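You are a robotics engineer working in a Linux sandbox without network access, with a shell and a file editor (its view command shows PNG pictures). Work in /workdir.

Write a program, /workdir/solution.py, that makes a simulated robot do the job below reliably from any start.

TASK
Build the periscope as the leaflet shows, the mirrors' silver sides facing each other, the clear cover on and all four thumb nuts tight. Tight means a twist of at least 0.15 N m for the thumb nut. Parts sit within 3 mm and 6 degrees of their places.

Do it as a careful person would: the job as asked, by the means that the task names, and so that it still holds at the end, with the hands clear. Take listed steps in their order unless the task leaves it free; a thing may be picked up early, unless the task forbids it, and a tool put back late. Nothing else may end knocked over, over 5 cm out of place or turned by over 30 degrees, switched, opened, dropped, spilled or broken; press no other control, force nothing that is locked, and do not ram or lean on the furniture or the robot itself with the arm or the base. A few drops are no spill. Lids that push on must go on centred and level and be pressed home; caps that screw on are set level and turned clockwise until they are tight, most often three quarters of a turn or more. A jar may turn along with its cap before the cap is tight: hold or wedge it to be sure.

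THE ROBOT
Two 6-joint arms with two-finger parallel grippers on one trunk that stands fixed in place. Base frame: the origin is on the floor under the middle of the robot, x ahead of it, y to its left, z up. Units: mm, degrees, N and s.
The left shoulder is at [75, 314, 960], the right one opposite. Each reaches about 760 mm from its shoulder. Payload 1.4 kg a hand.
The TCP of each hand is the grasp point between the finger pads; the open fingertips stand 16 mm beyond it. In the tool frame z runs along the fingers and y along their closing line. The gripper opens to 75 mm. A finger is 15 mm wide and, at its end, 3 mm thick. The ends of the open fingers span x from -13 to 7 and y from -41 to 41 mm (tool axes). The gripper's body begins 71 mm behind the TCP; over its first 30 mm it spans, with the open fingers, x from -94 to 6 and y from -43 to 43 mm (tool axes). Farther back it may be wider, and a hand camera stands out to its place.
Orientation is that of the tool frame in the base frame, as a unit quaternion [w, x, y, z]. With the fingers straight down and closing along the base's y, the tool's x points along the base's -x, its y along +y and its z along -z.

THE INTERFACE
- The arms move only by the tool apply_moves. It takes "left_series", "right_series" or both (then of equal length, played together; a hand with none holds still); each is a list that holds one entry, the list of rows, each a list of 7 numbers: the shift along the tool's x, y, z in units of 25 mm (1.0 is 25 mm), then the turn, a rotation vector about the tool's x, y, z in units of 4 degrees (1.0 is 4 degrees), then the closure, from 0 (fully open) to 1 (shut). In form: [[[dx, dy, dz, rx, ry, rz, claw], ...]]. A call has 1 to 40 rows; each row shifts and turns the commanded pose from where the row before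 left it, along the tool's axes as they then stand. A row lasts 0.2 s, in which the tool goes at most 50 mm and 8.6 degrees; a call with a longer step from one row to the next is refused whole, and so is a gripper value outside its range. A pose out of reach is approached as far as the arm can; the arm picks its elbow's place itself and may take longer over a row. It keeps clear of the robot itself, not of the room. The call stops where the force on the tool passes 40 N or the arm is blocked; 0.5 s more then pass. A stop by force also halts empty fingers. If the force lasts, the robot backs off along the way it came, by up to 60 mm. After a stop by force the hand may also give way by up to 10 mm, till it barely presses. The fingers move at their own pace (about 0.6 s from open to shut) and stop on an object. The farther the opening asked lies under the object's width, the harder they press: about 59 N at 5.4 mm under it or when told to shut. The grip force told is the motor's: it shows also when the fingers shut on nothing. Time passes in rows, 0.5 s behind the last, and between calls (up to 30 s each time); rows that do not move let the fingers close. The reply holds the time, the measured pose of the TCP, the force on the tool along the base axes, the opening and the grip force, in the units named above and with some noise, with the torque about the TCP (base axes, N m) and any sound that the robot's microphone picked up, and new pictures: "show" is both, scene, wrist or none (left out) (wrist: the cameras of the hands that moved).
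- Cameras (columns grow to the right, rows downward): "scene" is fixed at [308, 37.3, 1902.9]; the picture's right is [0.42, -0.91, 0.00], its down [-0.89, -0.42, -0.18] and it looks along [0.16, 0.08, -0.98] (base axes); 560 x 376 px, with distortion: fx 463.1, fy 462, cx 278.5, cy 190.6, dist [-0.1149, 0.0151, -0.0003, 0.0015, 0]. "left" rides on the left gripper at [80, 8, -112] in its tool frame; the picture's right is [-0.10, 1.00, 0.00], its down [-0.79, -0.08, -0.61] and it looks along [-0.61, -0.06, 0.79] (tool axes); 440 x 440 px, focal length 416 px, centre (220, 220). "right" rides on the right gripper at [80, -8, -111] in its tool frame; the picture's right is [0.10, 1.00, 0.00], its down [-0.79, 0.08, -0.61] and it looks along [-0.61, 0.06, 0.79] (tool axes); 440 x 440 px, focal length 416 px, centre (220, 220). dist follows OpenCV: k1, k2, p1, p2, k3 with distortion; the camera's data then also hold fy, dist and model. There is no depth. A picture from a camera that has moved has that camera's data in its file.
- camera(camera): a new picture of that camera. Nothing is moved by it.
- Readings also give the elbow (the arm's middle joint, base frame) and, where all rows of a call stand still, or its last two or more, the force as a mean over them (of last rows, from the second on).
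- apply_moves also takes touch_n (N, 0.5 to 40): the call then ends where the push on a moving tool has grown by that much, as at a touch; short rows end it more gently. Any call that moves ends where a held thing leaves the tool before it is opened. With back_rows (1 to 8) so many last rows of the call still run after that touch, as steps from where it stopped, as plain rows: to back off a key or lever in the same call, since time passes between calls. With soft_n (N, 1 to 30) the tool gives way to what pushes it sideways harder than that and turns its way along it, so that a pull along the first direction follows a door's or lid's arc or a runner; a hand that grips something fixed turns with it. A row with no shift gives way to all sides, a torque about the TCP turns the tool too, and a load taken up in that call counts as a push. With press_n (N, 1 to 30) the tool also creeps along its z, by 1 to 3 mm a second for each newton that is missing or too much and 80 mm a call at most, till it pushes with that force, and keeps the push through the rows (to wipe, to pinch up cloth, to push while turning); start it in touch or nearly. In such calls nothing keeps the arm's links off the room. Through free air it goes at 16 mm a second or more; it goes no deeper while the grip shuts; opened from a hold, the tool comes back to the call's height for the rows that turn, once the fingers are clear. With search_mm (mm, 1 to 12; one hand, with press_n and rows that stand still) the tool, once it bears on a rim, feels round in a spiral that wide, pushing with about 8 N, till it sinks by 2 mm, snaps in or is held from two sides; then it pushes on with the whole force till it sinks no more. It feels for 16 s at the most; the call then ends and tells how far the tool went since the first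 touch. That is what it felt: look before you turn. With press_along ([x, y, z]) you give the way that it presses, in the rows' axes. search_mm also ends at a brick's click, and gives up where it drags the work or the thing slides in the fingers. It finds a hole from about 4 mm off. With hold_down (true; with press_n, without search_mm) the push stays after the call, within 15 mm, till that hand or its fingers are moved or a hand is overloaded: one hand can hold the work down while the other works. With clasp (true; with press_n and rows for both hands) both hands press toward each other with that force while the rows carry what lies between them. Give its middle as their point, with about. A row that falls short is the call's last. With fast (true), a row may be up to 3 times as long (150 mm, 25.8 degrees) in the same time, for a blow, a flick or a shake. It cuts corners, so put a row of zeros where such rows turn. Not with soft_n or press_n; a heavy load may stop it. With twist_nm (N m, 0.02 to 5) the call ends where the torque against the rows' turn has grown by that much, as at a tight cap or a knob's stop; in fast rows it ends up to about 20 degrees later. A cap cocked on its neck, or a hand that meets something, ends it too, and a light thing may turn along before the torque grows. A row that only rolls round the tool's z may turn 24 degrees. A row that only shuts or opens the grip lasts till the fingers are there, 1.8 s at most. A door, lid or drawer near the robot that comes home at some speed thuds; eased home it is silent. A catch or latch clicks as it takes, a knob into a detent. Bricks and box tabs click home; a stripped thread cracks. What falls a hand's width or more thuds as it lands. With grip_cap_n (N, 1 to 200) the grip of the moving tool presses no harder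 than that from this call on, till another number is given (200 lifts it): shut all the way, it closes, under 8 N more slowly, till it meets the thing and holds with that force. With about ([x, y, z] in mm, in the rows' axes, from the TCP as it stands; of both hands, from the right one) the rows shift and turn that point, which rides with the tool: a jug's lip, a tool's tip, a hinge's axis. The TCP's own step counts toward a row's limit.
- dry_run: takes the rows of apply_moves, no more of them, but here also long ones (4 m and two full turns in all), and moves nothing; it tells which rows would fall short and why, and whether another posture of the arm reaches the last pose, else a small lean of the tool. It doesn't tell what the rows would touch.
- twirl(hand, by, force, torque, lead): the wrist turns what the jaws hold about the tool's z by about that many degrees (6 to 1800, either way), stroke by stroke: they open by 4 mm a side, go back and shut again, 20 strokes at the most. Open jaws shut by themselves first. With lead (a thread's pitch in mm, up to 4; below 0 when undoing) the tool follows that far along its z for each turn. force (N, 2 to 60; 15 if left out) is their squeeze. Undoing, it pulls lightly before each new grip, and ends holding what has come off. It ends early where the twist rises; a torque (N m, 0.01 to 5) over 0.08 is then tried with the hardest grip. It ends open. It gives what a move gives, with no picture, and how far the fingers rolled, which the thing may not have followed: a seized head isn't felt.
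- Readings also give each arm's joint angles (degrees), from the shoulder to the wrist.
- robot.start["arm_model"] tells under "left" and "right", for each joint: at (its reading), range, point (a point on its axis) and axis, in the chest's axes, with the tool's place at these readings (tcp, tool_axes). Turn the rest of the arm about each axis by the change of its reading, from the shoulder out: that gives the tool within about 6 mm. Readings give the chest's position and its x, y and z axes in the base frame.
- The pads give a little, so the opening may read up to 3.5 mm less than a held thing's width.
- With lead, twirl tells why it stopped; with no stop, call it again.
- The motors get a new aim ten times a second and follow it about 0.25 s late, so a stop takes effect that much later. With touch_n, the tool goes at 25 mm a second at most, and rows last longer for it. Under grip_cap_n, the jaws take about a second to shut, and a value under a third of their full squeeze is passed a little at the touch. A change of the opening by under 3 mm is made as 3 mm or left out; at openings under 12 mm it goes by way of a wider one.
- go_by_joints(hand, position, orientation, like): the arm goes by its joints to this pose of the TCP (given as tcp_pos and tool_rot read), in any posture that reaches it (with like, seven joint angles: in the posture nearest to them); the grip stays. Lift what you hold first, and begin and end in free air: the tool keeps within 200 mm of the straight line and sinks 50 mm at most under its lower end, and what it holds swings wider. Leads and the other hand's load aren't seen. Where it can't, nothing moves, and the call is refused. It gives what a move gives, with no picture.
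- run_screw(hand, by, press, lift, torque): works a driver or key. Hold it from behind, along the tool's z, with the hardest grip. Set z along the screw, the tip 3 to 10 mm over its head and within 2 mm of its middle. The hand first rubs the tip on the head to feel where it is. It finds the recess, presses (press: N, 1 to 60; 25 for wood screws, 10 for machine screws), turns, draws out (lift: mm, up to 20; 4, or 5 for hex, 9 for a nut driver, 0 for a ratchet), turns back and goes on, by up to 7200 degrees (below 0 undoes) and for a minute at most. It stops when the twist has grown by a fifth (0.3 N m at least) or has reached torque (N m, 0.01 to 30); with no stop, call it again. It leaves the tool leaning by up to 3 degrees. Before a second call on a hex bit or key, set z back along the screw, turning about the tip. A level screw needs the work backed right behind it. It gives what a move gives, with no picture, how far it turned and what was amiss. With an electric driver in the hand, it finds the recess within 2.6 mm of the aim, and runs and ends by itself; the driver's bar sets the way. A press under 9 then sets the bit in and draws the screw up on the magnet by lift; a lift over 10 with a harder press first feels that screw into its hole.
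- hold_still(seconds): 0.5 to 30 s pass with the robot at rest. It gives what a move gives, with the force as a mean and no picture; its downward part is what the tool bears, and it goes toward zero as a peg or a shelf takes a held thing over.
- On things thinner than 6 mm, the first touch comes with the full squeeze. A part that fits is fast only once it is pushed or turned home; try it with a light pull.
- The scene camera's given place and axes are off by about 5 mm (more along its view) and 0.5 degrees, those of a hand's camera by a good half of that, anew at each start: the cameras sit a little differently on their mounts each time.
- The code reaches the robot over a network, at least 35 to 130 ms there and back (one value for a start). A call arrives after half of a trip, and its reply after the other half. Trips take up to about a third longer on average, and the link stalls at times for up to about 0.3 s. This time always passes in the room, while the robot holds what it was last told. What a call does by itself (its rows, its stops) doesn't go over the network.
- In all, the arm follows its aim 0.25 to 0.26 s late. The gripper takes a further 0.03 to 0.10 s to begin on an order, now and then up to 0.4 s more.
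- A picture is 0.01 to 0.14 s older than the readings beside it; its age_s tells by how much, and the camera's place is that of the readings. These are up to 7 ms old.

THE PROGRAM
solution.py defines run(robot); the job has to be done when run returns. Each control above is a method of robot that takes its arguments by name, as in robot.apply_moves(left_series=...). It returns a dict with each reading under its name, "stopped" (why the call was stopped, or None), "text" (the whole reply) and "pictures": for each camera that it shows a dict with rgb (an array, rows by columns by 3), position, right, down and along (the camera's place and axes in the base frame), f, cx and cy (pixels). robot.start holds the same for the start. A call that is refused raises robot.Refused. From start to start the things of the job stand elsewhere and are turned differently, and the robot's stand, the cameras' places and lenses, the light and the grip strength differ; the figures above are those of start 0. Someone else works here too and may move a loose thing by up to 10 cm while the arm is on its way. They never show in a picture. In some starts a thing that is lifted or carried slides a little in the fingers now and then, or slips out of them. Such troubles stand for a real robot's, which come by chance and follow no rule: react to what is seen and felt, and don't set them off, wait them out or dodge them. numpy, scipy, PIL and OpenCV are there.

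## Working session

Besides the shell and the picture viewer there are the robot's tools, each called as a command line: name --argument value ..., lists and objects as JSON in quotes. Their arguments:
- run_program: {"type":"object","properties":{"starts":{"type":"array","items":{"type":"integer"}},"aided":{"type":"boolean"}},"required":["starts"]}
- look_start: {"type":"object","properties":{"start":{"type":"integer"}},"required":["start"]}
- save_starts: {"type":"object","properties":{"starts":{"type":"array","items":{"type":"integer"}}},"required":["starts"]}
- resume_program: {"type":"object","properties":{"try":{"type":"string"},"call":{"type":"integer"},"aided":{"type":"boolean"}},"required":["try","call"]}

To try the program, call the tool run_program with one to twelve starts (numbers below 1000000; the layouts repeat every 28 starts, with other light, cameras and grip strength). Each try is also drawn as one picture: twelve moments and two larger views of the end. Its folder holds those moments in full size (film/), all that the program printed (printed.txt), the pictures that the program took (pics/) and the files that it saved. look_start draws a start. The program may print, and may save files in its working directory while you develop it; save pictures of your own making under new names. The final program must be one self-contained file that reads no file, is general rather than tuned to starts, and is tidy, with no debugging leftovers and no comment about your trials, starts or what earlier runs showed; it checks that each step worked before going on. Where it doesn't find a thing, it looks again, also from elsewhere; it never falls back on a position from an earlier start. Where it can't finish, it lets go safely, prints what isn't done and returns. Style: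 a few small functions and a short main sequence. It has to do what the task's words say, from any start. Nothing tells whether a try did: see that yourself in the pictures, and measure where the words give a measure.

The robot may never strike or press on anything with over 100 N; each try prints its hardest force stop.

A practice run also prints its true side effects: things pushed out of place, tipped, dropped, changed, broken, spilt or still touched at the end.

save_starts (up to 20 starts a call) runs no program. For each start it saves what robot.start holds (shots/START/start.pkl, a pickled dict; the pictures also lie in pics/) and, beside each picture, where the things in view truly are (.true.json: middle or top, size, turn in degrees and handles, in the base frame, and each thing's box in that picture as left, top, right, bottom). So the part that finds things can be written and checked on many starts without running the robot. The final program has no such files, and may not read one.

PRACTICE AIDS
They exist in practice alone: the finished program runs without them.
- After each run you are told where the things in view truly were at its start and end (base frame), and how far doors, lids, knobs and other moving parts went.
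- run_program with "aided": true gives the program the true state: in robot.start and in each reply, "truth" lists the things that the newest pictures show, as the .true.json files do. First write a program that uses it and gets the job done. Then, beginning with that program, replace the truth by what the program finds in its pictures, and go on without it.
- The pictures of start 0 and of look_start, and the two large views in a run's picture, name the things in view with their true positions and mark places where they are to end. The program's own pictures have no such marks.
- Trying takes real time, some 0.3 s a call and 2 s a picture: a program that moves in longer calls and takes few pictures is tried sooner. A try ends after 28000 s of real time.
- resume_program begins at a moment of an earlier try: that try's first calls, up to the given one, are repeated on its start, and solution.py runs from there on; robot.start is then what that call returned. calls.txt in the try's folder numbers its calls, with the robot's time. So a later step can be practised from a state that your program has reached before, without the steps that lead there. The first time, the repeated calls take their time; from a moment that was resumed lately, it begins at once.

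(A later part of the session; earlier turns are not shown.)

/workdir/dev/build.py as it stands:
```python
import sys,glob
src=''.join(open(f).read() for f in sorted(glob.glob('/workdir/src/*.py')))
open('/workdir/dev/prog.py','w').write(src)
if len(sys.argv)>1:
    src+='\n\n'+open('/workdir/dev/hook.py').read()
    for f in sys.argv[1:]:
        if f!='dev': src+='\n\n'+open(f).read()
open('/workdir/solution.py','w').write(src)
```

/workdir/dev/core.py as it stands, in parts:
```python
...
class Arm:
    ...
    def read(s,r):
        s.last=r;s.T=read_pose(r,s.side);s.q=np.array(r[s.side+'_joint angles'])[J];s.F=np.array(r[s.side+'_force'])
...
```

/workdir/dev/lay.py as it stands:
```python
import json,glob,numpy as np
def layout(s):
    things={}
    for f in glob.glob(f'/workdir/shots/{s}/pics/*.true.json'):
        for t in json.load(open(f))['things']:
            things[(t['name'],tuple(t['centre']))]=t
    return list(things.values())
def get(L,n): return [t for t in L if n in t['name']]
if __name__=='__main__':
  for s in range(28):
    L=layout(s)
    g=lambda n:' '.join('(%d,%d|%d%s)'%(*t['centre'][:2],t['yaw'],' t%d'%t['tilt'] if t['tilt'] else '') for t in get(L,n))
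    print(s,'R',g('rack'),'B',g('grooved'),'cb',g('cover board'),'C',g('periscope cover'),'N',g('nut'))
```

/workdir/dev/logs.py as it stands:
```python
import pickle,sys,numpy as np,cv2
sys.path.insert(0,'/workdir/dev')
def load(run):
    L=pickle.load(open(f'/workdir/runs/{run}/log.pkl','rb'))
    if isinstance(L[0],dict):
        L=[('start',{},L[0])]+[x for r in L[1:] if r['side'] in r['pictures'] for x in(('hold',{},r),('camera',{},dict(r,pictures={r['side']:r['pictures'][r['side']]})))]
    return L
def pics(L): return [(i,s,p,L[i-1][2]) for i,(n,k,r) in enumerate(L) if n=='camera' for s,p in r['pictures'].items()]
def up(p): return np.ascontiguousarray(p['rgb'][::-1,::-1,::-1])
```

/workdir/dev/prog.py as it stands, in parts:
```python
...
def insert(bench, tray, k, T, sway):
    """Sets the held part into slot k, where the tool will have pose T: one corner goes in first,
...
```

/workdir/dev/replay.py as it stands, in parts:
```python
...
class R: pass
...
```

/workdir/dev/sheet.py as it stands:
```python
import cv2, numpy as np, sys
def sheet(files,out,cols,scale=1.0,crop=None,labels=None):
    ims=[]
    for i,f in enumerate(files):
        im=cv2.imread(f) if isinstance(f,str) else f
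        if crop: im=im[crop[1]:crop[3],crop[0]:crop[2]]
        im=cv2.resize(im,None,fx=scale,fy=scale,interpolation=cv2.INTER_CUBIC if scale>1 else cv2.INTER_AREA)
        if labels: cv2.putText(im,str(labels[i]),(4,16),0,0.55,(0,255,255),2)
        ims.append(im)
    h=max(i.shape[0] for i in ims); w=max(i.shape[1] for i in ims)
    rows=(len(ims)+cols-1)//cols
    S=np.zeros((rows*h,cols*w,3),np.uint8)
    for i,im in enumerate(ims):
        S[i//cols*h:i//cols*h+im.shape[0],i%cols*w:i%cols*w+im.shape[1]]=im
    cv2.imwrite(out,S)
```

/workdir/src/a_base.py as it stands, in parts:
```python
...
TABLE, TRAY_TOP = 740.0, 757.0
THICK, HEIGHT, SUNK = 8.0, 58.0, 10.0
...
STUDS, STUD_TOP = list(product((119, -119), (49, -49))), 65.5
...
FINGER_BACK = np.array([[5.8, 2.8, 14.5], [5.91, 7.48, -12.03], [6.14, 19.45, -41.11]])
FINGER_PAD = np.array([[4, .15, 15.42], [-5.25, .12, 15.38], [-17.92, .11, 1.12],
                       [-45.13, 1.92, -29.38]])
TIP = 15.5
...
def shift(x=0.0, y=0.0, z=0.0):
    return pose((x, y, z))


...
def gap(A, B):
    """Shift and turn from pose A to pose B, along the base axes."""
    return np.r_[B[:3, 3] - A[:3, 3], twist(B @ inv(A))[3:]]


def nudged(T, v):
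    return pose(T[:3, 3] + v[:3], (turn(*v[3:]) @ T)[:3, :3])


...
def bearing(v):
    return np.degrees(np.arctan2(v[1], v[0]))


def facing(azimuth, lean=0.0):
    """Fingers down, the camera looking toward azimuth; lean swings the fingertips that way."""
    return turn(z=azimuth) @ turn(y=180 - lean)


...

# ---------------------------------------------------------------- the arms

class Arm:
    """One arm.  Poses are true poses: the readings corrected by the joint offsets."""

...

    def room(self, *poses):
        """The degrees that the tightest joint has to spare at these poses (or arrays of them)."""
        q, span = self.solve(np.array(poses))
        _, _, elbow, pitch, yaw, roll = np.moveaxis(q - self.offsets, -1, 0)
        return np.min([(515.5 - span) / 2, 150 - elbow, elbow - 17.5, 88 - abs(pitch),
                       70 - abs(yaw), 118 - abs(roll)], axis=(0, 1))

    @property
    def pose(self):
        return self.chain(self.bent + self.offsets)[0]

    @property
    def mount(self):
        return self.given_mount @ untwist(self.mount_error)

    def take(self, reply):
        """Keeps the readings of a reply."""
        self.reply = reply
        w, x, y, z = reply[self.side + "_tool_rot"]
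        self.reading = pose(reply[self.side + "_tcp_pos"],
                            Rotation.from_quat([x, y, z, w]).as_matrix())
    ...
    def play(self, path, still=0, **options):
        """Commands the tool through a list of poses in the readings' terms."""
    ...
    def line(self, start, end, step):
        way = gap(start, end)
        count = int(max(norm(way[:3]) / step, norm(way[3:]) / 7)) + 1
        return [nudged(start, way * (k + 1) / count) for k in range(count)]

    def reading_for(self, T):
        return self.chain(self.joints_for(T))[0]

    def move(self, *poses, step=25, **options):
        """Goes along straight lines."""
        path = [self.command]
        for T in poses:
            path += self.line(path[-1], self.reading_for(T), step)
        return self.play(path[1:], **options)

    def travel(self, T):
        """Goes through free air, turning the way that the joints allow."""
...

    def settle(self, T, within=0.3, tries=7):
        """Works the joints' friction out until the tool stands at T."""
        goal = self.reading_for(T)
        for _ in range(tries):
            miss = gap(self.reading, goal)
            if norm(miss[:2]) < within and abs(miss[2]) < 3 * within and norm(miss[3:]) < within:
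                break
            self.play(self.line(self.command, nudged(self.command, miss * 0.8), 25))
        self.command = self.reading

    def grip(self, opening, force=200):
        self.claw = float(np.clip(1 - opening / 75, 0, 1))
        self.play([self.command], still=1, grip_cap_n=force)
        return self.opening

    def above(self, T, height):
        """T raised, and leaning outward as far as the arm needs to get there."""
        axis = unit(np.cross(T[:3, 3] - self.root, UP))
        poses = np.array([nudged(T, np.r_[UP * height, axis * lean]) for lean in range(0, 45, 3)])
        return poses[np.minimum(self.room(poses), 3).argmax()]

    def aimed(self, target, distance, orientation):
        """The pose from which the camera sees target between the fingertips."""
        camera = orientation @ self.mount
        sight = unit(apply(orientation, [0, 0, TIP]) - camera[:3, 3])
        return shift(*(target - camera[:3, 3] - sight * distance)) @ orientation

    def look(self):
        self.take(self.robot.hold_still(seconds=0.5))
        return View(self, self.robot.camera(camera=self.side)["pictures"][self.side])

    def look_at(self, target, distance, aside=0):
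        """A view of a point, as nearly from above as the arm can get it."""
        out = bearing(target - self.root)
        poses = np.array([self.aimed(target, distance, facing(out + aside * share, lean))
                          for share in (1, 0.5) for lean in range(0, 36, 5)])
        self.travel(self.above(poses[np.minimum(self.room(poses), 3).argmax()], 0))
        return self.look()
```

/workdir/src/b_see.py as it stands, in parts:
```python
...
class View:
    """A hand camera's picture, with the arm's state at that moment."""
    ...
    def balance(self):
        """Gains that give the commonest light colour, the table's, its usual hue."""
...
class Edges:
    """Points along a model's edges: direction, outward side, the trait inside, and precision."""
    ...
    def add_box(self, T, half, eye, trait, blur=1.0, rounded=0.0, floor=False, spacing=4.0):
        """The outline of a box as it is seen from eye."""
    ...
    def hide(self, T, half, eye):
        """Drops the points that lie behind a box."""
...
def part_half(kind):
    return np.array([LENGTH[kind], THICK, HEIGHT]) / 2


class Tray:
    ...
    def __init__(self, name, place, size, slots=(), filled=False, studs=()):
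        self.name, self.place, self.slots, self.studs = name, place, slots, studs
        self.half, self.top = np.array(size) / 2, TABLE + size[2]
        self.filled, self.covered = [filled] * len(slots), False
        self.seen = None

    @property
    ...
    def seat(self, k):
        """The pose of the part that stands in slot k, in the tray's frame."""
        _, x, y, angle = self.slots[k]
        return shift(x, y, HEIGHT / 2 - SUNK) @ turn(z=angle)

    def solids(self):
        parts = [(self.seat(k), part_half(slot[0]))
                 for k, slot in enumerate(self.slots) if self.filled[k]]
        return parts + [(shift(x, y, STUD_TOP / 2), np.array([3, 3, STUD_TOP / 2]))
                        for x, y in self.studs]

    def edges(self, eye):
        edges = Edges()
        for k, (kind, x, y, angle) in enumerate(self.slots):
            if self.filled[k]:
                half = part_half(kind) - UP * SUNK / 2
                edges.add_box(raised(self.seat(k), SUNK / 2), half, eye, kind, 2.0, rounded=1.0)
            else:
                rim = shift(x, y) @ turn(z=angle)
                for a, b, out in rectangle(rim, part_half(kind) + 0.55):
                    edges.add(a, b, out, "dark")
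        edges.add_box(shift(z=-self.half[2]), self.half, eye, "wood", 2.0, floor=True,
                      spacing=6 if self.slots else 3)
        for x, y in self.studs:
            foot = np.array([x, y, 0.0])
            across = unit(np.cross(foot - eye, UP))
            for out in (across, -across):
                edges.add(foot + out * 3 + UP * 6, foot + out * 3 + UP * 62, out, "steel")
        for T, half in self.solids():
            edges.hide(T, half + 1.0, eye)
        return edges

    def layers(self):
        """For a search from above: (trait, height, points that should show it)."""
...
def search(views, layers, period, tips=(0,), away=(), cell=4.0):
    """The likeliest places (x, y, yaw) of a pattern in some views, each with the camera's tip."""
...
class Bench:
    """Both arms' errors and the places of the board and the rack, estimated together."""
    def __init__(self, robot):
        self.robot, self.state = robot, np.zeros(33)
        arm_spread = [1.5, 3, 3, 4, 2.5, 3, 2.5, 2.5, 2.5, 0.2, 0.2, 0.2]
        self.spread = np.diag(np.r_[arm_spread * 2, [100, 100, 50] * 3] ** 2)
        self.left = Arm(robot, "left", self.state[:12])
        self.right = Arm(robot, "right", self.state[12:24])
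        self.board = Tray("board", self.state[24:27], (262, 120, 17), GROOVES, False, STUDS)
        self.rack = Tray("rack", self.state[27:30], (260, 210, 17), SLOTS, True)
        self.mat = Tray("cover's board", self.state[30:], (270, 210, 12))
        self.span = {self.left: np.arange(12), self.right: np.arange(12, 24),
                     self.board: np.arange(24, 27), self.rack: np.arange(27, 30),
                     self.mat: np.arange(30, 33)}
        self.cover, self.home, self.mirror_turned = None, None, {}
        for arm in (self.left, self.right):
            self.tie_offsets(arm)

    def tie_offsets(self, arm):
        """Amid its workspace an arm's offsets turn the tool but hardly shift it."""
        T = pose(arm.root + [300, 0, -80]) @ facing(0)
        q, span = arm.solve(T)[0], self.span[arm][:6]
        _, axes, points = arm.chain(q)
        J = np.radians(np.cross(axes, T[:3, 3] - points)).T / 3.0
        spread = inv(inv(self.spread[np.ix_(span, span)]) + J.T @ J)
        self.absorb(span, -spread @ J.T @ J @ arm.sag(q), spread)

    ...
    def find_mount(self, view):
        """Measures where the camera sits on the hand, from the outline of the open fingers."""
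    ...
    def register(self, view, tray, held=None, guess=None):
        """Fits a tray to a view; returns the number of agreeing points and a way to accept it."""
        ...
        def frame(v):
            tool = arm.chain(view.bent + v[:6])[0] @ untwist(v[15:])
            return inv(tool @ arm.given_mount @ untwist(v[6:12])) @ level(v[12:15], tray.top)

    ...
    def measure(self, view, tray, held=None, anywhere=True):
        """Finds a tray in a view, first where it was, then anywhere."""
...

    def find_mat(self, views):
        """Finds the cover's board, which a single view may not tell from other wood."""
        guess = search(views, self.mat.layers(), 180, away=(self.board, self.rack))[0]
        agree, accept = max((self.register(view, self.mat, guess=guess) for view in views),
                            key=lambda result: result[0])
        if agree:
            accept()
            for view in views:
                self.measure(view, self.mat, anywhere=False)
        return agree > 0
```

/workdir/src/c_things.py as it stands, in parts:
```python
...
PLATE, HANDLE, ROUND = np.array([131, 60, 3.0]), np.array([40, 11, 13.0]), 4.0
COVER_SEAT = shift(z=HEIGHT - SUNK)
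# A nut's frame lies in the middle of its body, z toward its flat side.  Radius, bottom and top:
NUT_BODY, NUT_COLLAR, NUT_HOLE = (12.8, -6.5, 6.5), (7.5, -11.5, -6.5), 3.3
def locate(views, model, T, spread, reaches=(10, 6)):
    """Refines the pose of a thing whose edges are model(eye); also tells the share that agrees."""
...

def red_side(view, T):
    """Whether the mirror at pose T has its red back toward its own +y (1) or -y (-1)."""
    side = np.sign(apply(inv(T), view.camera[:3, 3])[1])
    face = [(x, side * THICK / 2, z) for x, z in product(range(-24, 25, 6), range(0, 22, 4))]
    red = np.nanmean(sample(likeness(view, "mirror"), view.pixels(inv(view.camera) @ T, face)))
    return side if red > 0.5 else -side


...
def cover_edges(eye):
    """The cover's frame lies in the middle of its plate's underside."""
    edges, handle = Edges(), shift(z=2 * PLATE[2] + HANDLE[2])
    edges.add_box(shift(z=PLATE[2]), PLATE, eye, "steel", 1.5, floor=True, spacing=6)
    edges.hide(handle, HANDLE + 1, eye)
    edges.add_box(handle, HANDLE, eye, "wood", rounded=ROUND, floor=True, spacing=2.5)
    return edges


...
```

View /workdir/v/a.png

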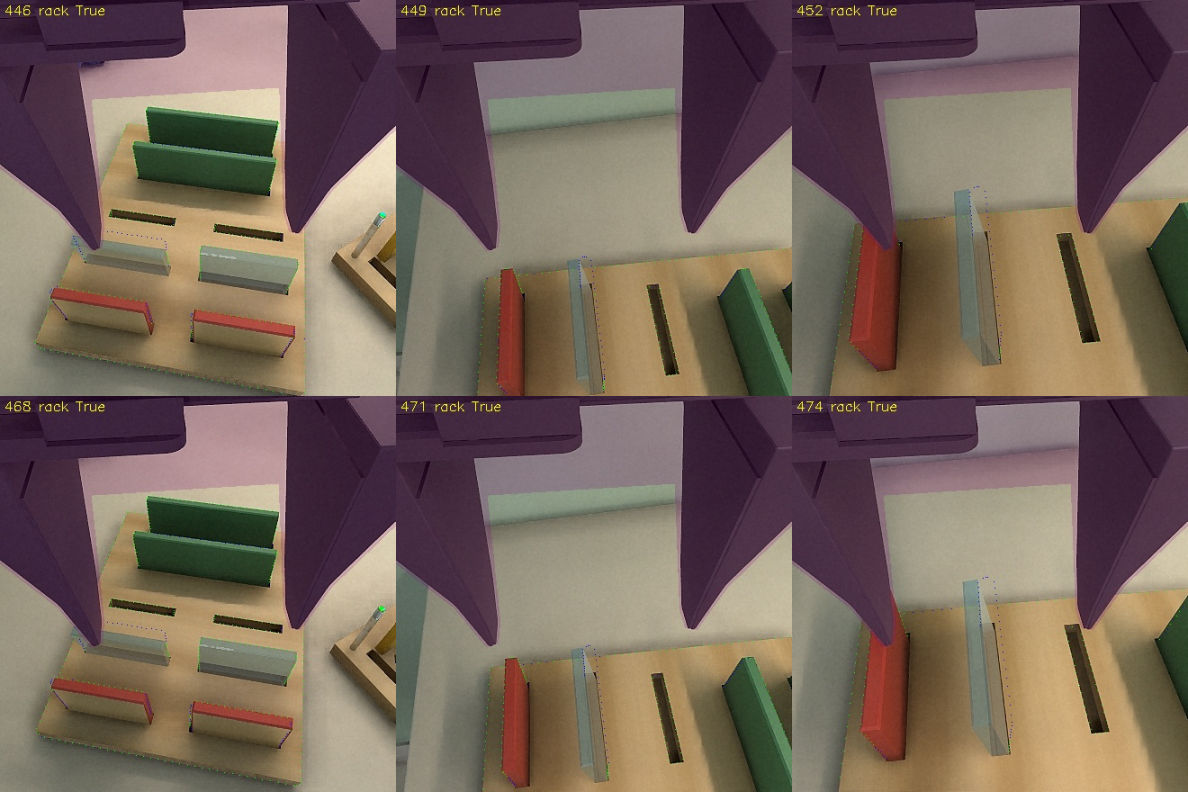

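```bash
cd /workdir && python - <<'E'
import sys; sys.path.insert(0,'dev')
import lay,numpy as np,glob,cv2
from sheet import sheet
for s in range(28):
    L=lay.layout(s);m=lay.get(L,'cover board')[0]
    print(s,m['centre'][:2],int(m['yaw']+90),' '.join('(%d,%d|%d t%d)'%(t['centre'][0]-m['centre'][0],t['centre'][1]-m['centre'][1],t['yaw'],t['tilt']) for t in lay.get(L,'nut')))
ims=[cv2.imread(glob.glob(f'shots/{s}/pics/*scene.png')[0])[60:376,250:560] for s in (1,6,19,25,26,9)]
sheet(ims,'v/a.png',3,1.5)
E
```

```text
0 [550.0, -192.0] 0 (25,-93|-111 t0) (193,-84|-9 t180) (-54,-117|102 t26) (96,-70|-90 t0)
1 [500.0, -242.0] 0 (-18,-140|-111 t180) (-105,-138|0 t90) (31,-152|-143 t180) (110,-124|2 t90)
2 [503.0, -251.0] -1 (-130,-67|112 t0) (-57,-97|88 t0) (126,-151|-119 t180) (75,-147|-42 t180)
3 [400.0, -392.0] 0 (-79,-83|-157 t0) (-24,-129|6 t90) (32,-70|-90 t0) (96,-70|-90 t0)
4 [400.0, -392.0] 0 (-48,-99|42 t0) (2,-99|38 t0) (55,-79|88 t0) (96,-70|-90 t0)
5 [550.0, -292.0] 0 (-155,-75|144 t0) (-39,-52|98 t0)
6 [489.0, -354.0] 5 (96,-87|77 t0) (-37,-98|-14 t0) (17,-81|-161 t0) (164,-65|88 t90)
7 [425.0, -277.0] 6 (3,-118|-129 t0) (-7,-69|-143 t0) (-65,-80|-173 t0) (-102,-137|8 t90)
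8 [550.0, -292.0] 0 (-146,-72|102 t53) (-59,-119|42 t42) (-7,-57|-132 t0) (59,-84|-108 t0)
9 [576.0, -271.0] 2 (-156,-126|116 t90) (41,-139|-72 t180) (-50,-164|28 t180) (99,-82|20 t0)
10 [551.0, -302.0] -3 (-93,-82|-60 t0) (-31,-92|163 t0) (15,-48|-9 t0) (-149,-38|-61 t49)
11 [550.0, -192.0] 0 (90,-99|-6 t0) (-62,-62|11 t0) (-78,-119|170 t0) (24,-117|-110 t52)
12 [450.0, -242.0] 0 (-96,-70|-90 t0) (-32,-70|-90 t0) (115,-122|-6 t90) (-85,-171|-77 t180)
13 [497.0, -242.0] 2 (-54,-166|-179 t180) (39,-66|-86 t0) (55,-117|-11 t0) (104,-93|125 t0)
14 [550.0, -292.0] 0 (-79,-66|-109 t0) (-137,-119|-13 t0) (-15,-119|-122 t0) (78,-119|-80 t0)
15 [490.0, -246.0] 4 (75,-85|-104 t0) (18,-138|20 t90) (17,-67|-90 t0) (-28,-106|-5 t0)
16 [546.0, -300.0] 6 (21,-78|98 t0) (-30,-92|93 t0) (-150,-129|96 t90) (91,-59|144 t0)
17 [518.0, -220.0] -7 (-135,-50|-157 t0) (3,-100|-35 t0) (-85,-110|29 t0) (108,-106|-98 t0)
18 [494.0, -250.0] 2 (-155,-70|93 t90) (70,-131|-177 t90) (-62,-100|-34 t0) (10,-116|-110 t51)
19 [550.0, -292.0] 0 (85,-62|1 t0) (-41,-76|127 t0) (12,-130|3 t90) (85,-123|179 t90)
20 [500.0, -242.0] 0 (-125,-88|-35 t0) (-67,-98|-18 t0) (83,-79|26 t0) (-7,-117|69 t50)
21 [450.0, -342.0] 0 (22,-119|84 t0) (-103,-96|-46 t0) (110,-128|166 t0) (76,-75|-177 t0)
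22 [550.0, -292.0] 0 (-24,-58|133 t0) (-142,-136|117 t90) (48,-71|-52 t0) (132,-87|-57 t0)
23 [500.0, -242.0] 0 (-127,-119|131 t0) (-62,-90|153 t0) (0,-124|3 t90) (77,-62|46 t0)
24 [506.0, -243.0] 0 (-132,-81|-112 t0) (114,-145|-150 t180) (-54,-81|-180 t0) (42,-116|69 t51)
25 [500.0, -242.0] 0 (82,-82|105 t0) (17,-101|162 t0) (-31,-117|-84 t42) (155,-77|-127 t90)
26 [523.0, -343.0] 8 (-109,-81|-146 t0) (-6,-99|-176 t0) (37,-39|89 t0) (99,-111|7 t90)
27 [549.0, -294.0] 1 (-146,-60|-80 t51) (-49,-89|-171 t0) (32,-70|-89 t0) (130,-71|-115 t0)
```

View /workdir/v/a.png

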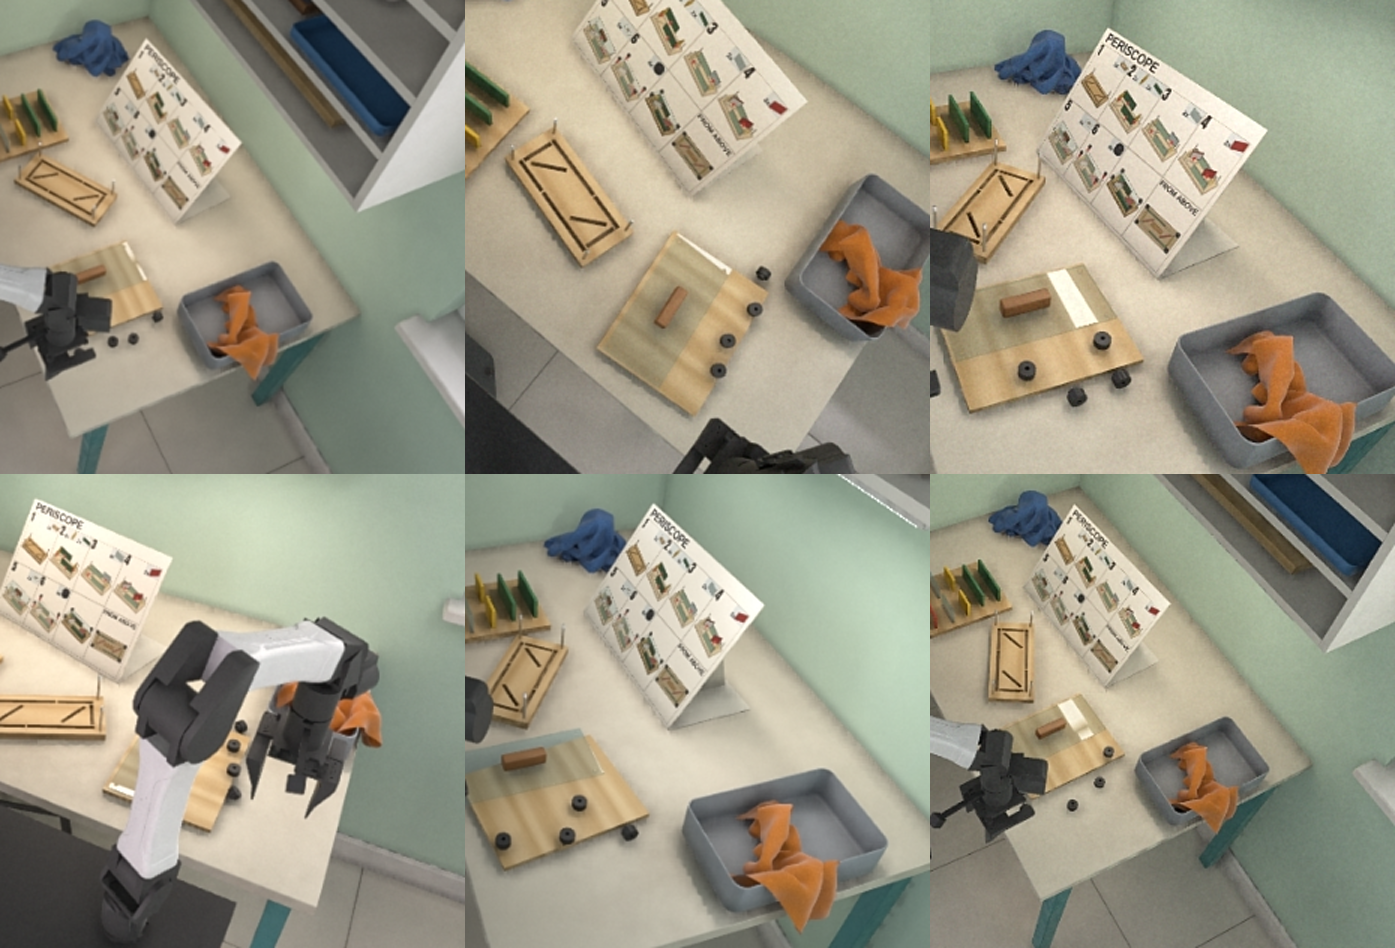

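```bash
cd /workdir && cat runs/007_start0/solution.py | tail -26; python - <<'E'
import json
d=json.load(open('start0/pics/000_right.json'));print(list(d))
import pickle
s=pickle.load(open('shots/0/start.pkl','rb'));print(s['arm_model']['right']['range'])
E
```

```text
def main(robot):
    b=Bench(robot)
    b.right.travel(shift(280,-380,980)@facing(0))
    for arm,views in((b.left,[(300,300,0),(330,130,-20),(330,260,-55),(280,380,None)]),(b.right,[(330,-130,20),(330,-260,55),(300,-260,0),(330,-400,-10),(420,-380,0)])):
        ok=False
        for x,y,az in views:
            arm.travel(shift(x,y,990)@facing(az or 0))
            if az is None: continue
            v=arm.look()
            if not ok: ok=b.find_mount(v);say('mount',ok,_LAST[3:],arm.mount_error)
            for t in(b.board,b.rack)[:2 if arm is b.left else 1]:
                if arm is b.left or az>0: b.measure(v,t)
        say('offsets',arm.offsets)
    sys.path.insert(0,'/workdir/dev');import lay
    L=lay.layout(int(os.getcwd().split('start')[-1])%28);R=b.right
    for t in lay.get(L,'periscope cover')+lay.get(L,'nut'):
        p=np.array(t['centre']);out=bearing(p-R.root)
        for d,az in((230,out+40),(175,out)):
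            for lean in(0,10,20,30,40):
                T=R.aimed(p,d,facing(az,lean))
                if R.room(T)>1: break
            R.travel(T);R.look();say('look',t['name'],p,t['tilt'],d,lean)
        R.move(raised(T,50))
import sys,os
run=guarded(main)
['position', 'right', 'down', 'along', 'f', 'cx', 'cy', 'age_s']
[[-148.0, 173.0], [-88.0, 118.0], [0.0, 0.0], [2.0, 175.0], [-88.0, 88.0], [2.0, 178.0], [-118.0, 118.0]]
```

```bash
cd /workdir && grep -h 'measure' runs/013_start{0,7}/dbg.txt | grep -v "cover's" | awk '{print $5}' | sort | uniq -c; grep -h 'measure' runs/013_start{0,7}/dbg.txt | grep -v "cover's" | grep False | cut -c1-100 | head; python - <<'E'
import re
s=open('src/a_base.py').read()
old=s[s.index("    def settle("):s.index("    def grip(")]
new='''    def settle(self, T, within=0.3, tries=7, loaded=False):
        """Goes to T and works the joints' friction out, or the give of the arm under a load."""
        goal = self.reading_for(T)
        self.move(T, step=8)
        for _ in range(tries):
            miss = gap(self.reading, goal)
            if norm(miss[:2]) < within and abs(miss[2]) < 3 * within and norm(miss[3:]) < within:
                break
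            aim = nudged(self.command, miss * 0.8)
            if norm(gap(goal, aim)[:3]) > (40 if loaded else 7):
                return
            self.play(self.line(self.command, aim, 8))
        if not loaded:
            self.command = self.reading

    def relax(self):
        """Stops pushing on whatever the tool touches."""
        self.play(self.line(self.command, self.reading, 8))

'''
s=s.replace(old,new)
old=s[s.index("    def look_at("):]
new='''    def look_at(self, target, distance, aside=0, lowest=TABLE + 100):
        """A view of a point, as nearly from above as the arm can get it."""
        out = bearing(target - self.root)
        poses = np.array([self.aimed(target, distance, facing(out + aside * share, lean))
                          for share in (1, 0.5) for lean in range(0, 41, 5)])
        poses[:, 2, 3] = np.maximum(poses[:, 2, 3], lowest)
        self.travel(self.above(poses[np.minimum(self.room(poses), 3).argmax()], 0))
        return self.look()
'''
s=s.replace(old,new)
s=s.replace('''

# ---------------------------------------------------------------- the arms
''','''

def hand_outline(opening):
    """Points on the gripper's body, the camera and the fingers, in the tool frame."""
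    points = list(product((6, -44, -94), (-43, 0, 43), (-71, -101)))
    points += [(x, y, z) for x, z in ((95, -100), (109, -118)) for y in (-29, -8, 13)]
    for z in TIP - np.array([0, 3, 7, 14, 21, 28, 36, 45]):
        far = np.interp(-z, -FINGER_PAD[1:, 2], FINGER_PAD[1:, 0])
        thick = np.interp(-z, -FINGER_BACK[:, 2], FINGER_BACK[:, 1])
        points += [(x, side * (opening / 2 + y), z)
                   for x, y, side in product((6, far / 2, far), (0, thick), (1, -1))]
    return np.array(points)


# ---------------------------------------------------------------- the arms
''')
open('src/a_base.py','w').write(s)

s=open('src/b_see.py').read()
s=s.replace('''        self.filled, self.covered = [filled] * len(slots), False
        self.seen = None
''','''        self.filled, self.covered, self.nuts = [filled] * len(slots), False, {}
        self.seen = None
''')
s=s.replace('''    def solids(self):
        parts = [(self.seat(k), part_half(slot[0]))
                 for k, slot in enumerate(self.slots) if self.filled[k]]
        return parts + [(shift(x, y, STUD_TOP / 2), np.array([3, 3, STUD_TOP / 2]))
                        for x, y in self.studs]
''','''    def solids(self):
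        """The boxes that stand on the tray: pose and half sizes."""
        boxes = [(self.seat(k), part_half(slot[0]))
                 for k, slot in enumerate(self.slots) if self.filled[k]]
        boxes += [(shift(*stud, STUD_TOP / 2), np.array([3, 3, STUD_TOP / 2])) for stud in self.studs]
        boxes += [(shift(*stud, 66), np.array([12, 12, 12])) for stud in self.nuts]
        return boxes + [(COVER_SEAT @ HANDLE_PLACE, HANDLE)] * self.covered
''')
s=s.replace('''        self.cover, self.home, self.mirror_turned = None, None, {}
''','''        self.cover, self.pulled, self.mirror_turned, self.spots = None, np.zeros(3), {}, []
''')
s=s.replace('''    def tie_offsets(self, arm):''','''    @property
    def home(self):
        """Where the rack would be if the robot had not moved it."""
        return self.rack.place - self.pulled

    def tie_offsets(self, arm):''')
old=s[s.index("    def find_mat("):]
new='''    def find_mat(self, views):
        """Finds the cover's board, which a single view may not tell from other wood."""
        guesses = search(views, self.mat.layers(), 180, away=(self.board, self.rack))
        results = [[self.register(view, self.mat, guess=guess) for view in views] for guess in guesses]
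        best = max(results, key=lambda result: sum(agree for agree, _ in result))
        if sum(agree > 0 for agree, _ in best) < 2:
            return False
        max(best, key=lambda result: result[0])[1]()
        for view in views:
            self.measure(view, self.mat, anywhere=False)
        return True
'''
s=s.replace(old,new)
open('src/b_see.py','w').write(s)

s=open('src/c_things.py').read()
s=s.replace('''COVER_SEAT = shift(z=HEIGHT - SUNK)
''','''COVER_SEAT, HANDLE_PLACE = shift(z=HEIGHT - SUNK), shift(z=2 * PLATE[2] + HANDLE[2])
''')
s=s.replace('''    edges, handle = Edges(), shift(z=2 * PLATE[2] + HANDLE[2])
''','''    edges = Edges()
''').replace("edges.hide(handle, HANDLE + 1, eye)","edges.hide(HANDLE_PLACE, HANDLE + 1, eye)").replace("edges.add_box(handle, HANDLE,","edges.add_box(HANDLE_PLACE, HANDLE,")
s=s.replace('''def red_side(''','''def in_hand(view, model, hold, spread):
    """The tool's pose in the frame of the thing it holds, which may have slid; None if unseen."""
    tool = view.camera @ inv(view.arm.mount)
    T, share = locate([view], model, tool @ inv(hold), spread, (16, 10, 6))
    return inv(T) @ tool if share > 0.6 else None


def part_edges(kind, eye):
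    edges = Edges()
    edges.add_box(np.eye(4), part_half(kind), eye, kind, rounded=1.0, floor=True, spacing=2)
    return edges


def red_side(''')
open('src/c_things.py','w').write(s)
E
cat > /tmp/t.py <<'E'
import sys;sys.path.insert(0,'/workdir/dev')
from replay import *
import time
for run in sys.argv[1:]:
    L=load(run);r=R();r.start=L[0][2];b=Bench(r);V=[];ok={}
    for i,side,p,rep in pics(L):
        if i>56: break
        arm=getattr(b,side);arm.take(rep);v=View(arm,p)
        if not ok.get(side):
            ok[side]=b.find_mount(v);arm.balance=v.balance();continue
        if i<=14: b.measure(v,b.rack)
        elif i<=37: b.measure(v,b.board)
        elif len(V)<4: V.append(v)
    t=time.time();print(run,b.find_mat(V),b.mat.place,time.time()-t)
    for g in search(V,b.mat.layers(),180,away=(b.board,b.rack)): print(g[0],[b.register(v,b.mat,guess=g)[0] for v in V])
E
python dev/build.py && python /tmp/t.py 013_start0 013_start7 013_start26
```

```text
      1 False
    212 True
      1 stopped
[16] measure l board False [55, 478] [0. 0. 0.] d [0. 0. 0.] local 
013_start0 True [ 560.7  -185.91    0.77] 2.0674846172332764
[ 525.3  -159.08  -90.  ] [130, 0, 0, 0]
[ 525.3  -159.08   86.  ] [129, 0, 0, 0]
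[ 553.3  -183.08    2.  ] [171, 170, 167, 0]
[ 449.3  -191.08    6.  ] [0, 0, 0, 0]
[ 457.3  -183.08   -6.  ] [0, 0, 0, 0]
[ 513.3  -155.08  -78.  ] [129, 0, 0, 0]
013_start7 True [ 423.68 -276.27    7.12] 2.038778305053711
[ 426.25 -272.48   10.  ] [0, 246, 72, 102]
[ 450.25 -240.48  -82.  ] [0, 0, 0, 0]
[ 426.25 -272.48   -2.  ] [0, 247, 72, 102]
[ 430.25 -256.48   22.  ] [0, 246, 0, 0]
[ 434.25 -264.48   -6.  ] [0, 246, 72, 103]
[ 442.25 -236.48  -70.  ] [0, 0, 0, 0]
013_start26 True [ 528.47 -339.11    8.91] 1.9766082763671875
[ 526.92 -338.93   10.  ] [0, 254, 69, 92]
[ 518.92 -278.93    2.  ] [0, 0, 0, 0]
[ 522.92 -290.93   -2.  ] [0, 0, 0, 0]
[ 510.92 -278.93   18.  ] [0, 0, 0, 0]
[ 494.92 -234.93  -38.  ] [0, 0, 0, 0]
[ 474.92 -250.93  -78.  ] [0, 0, 0, 0]
```

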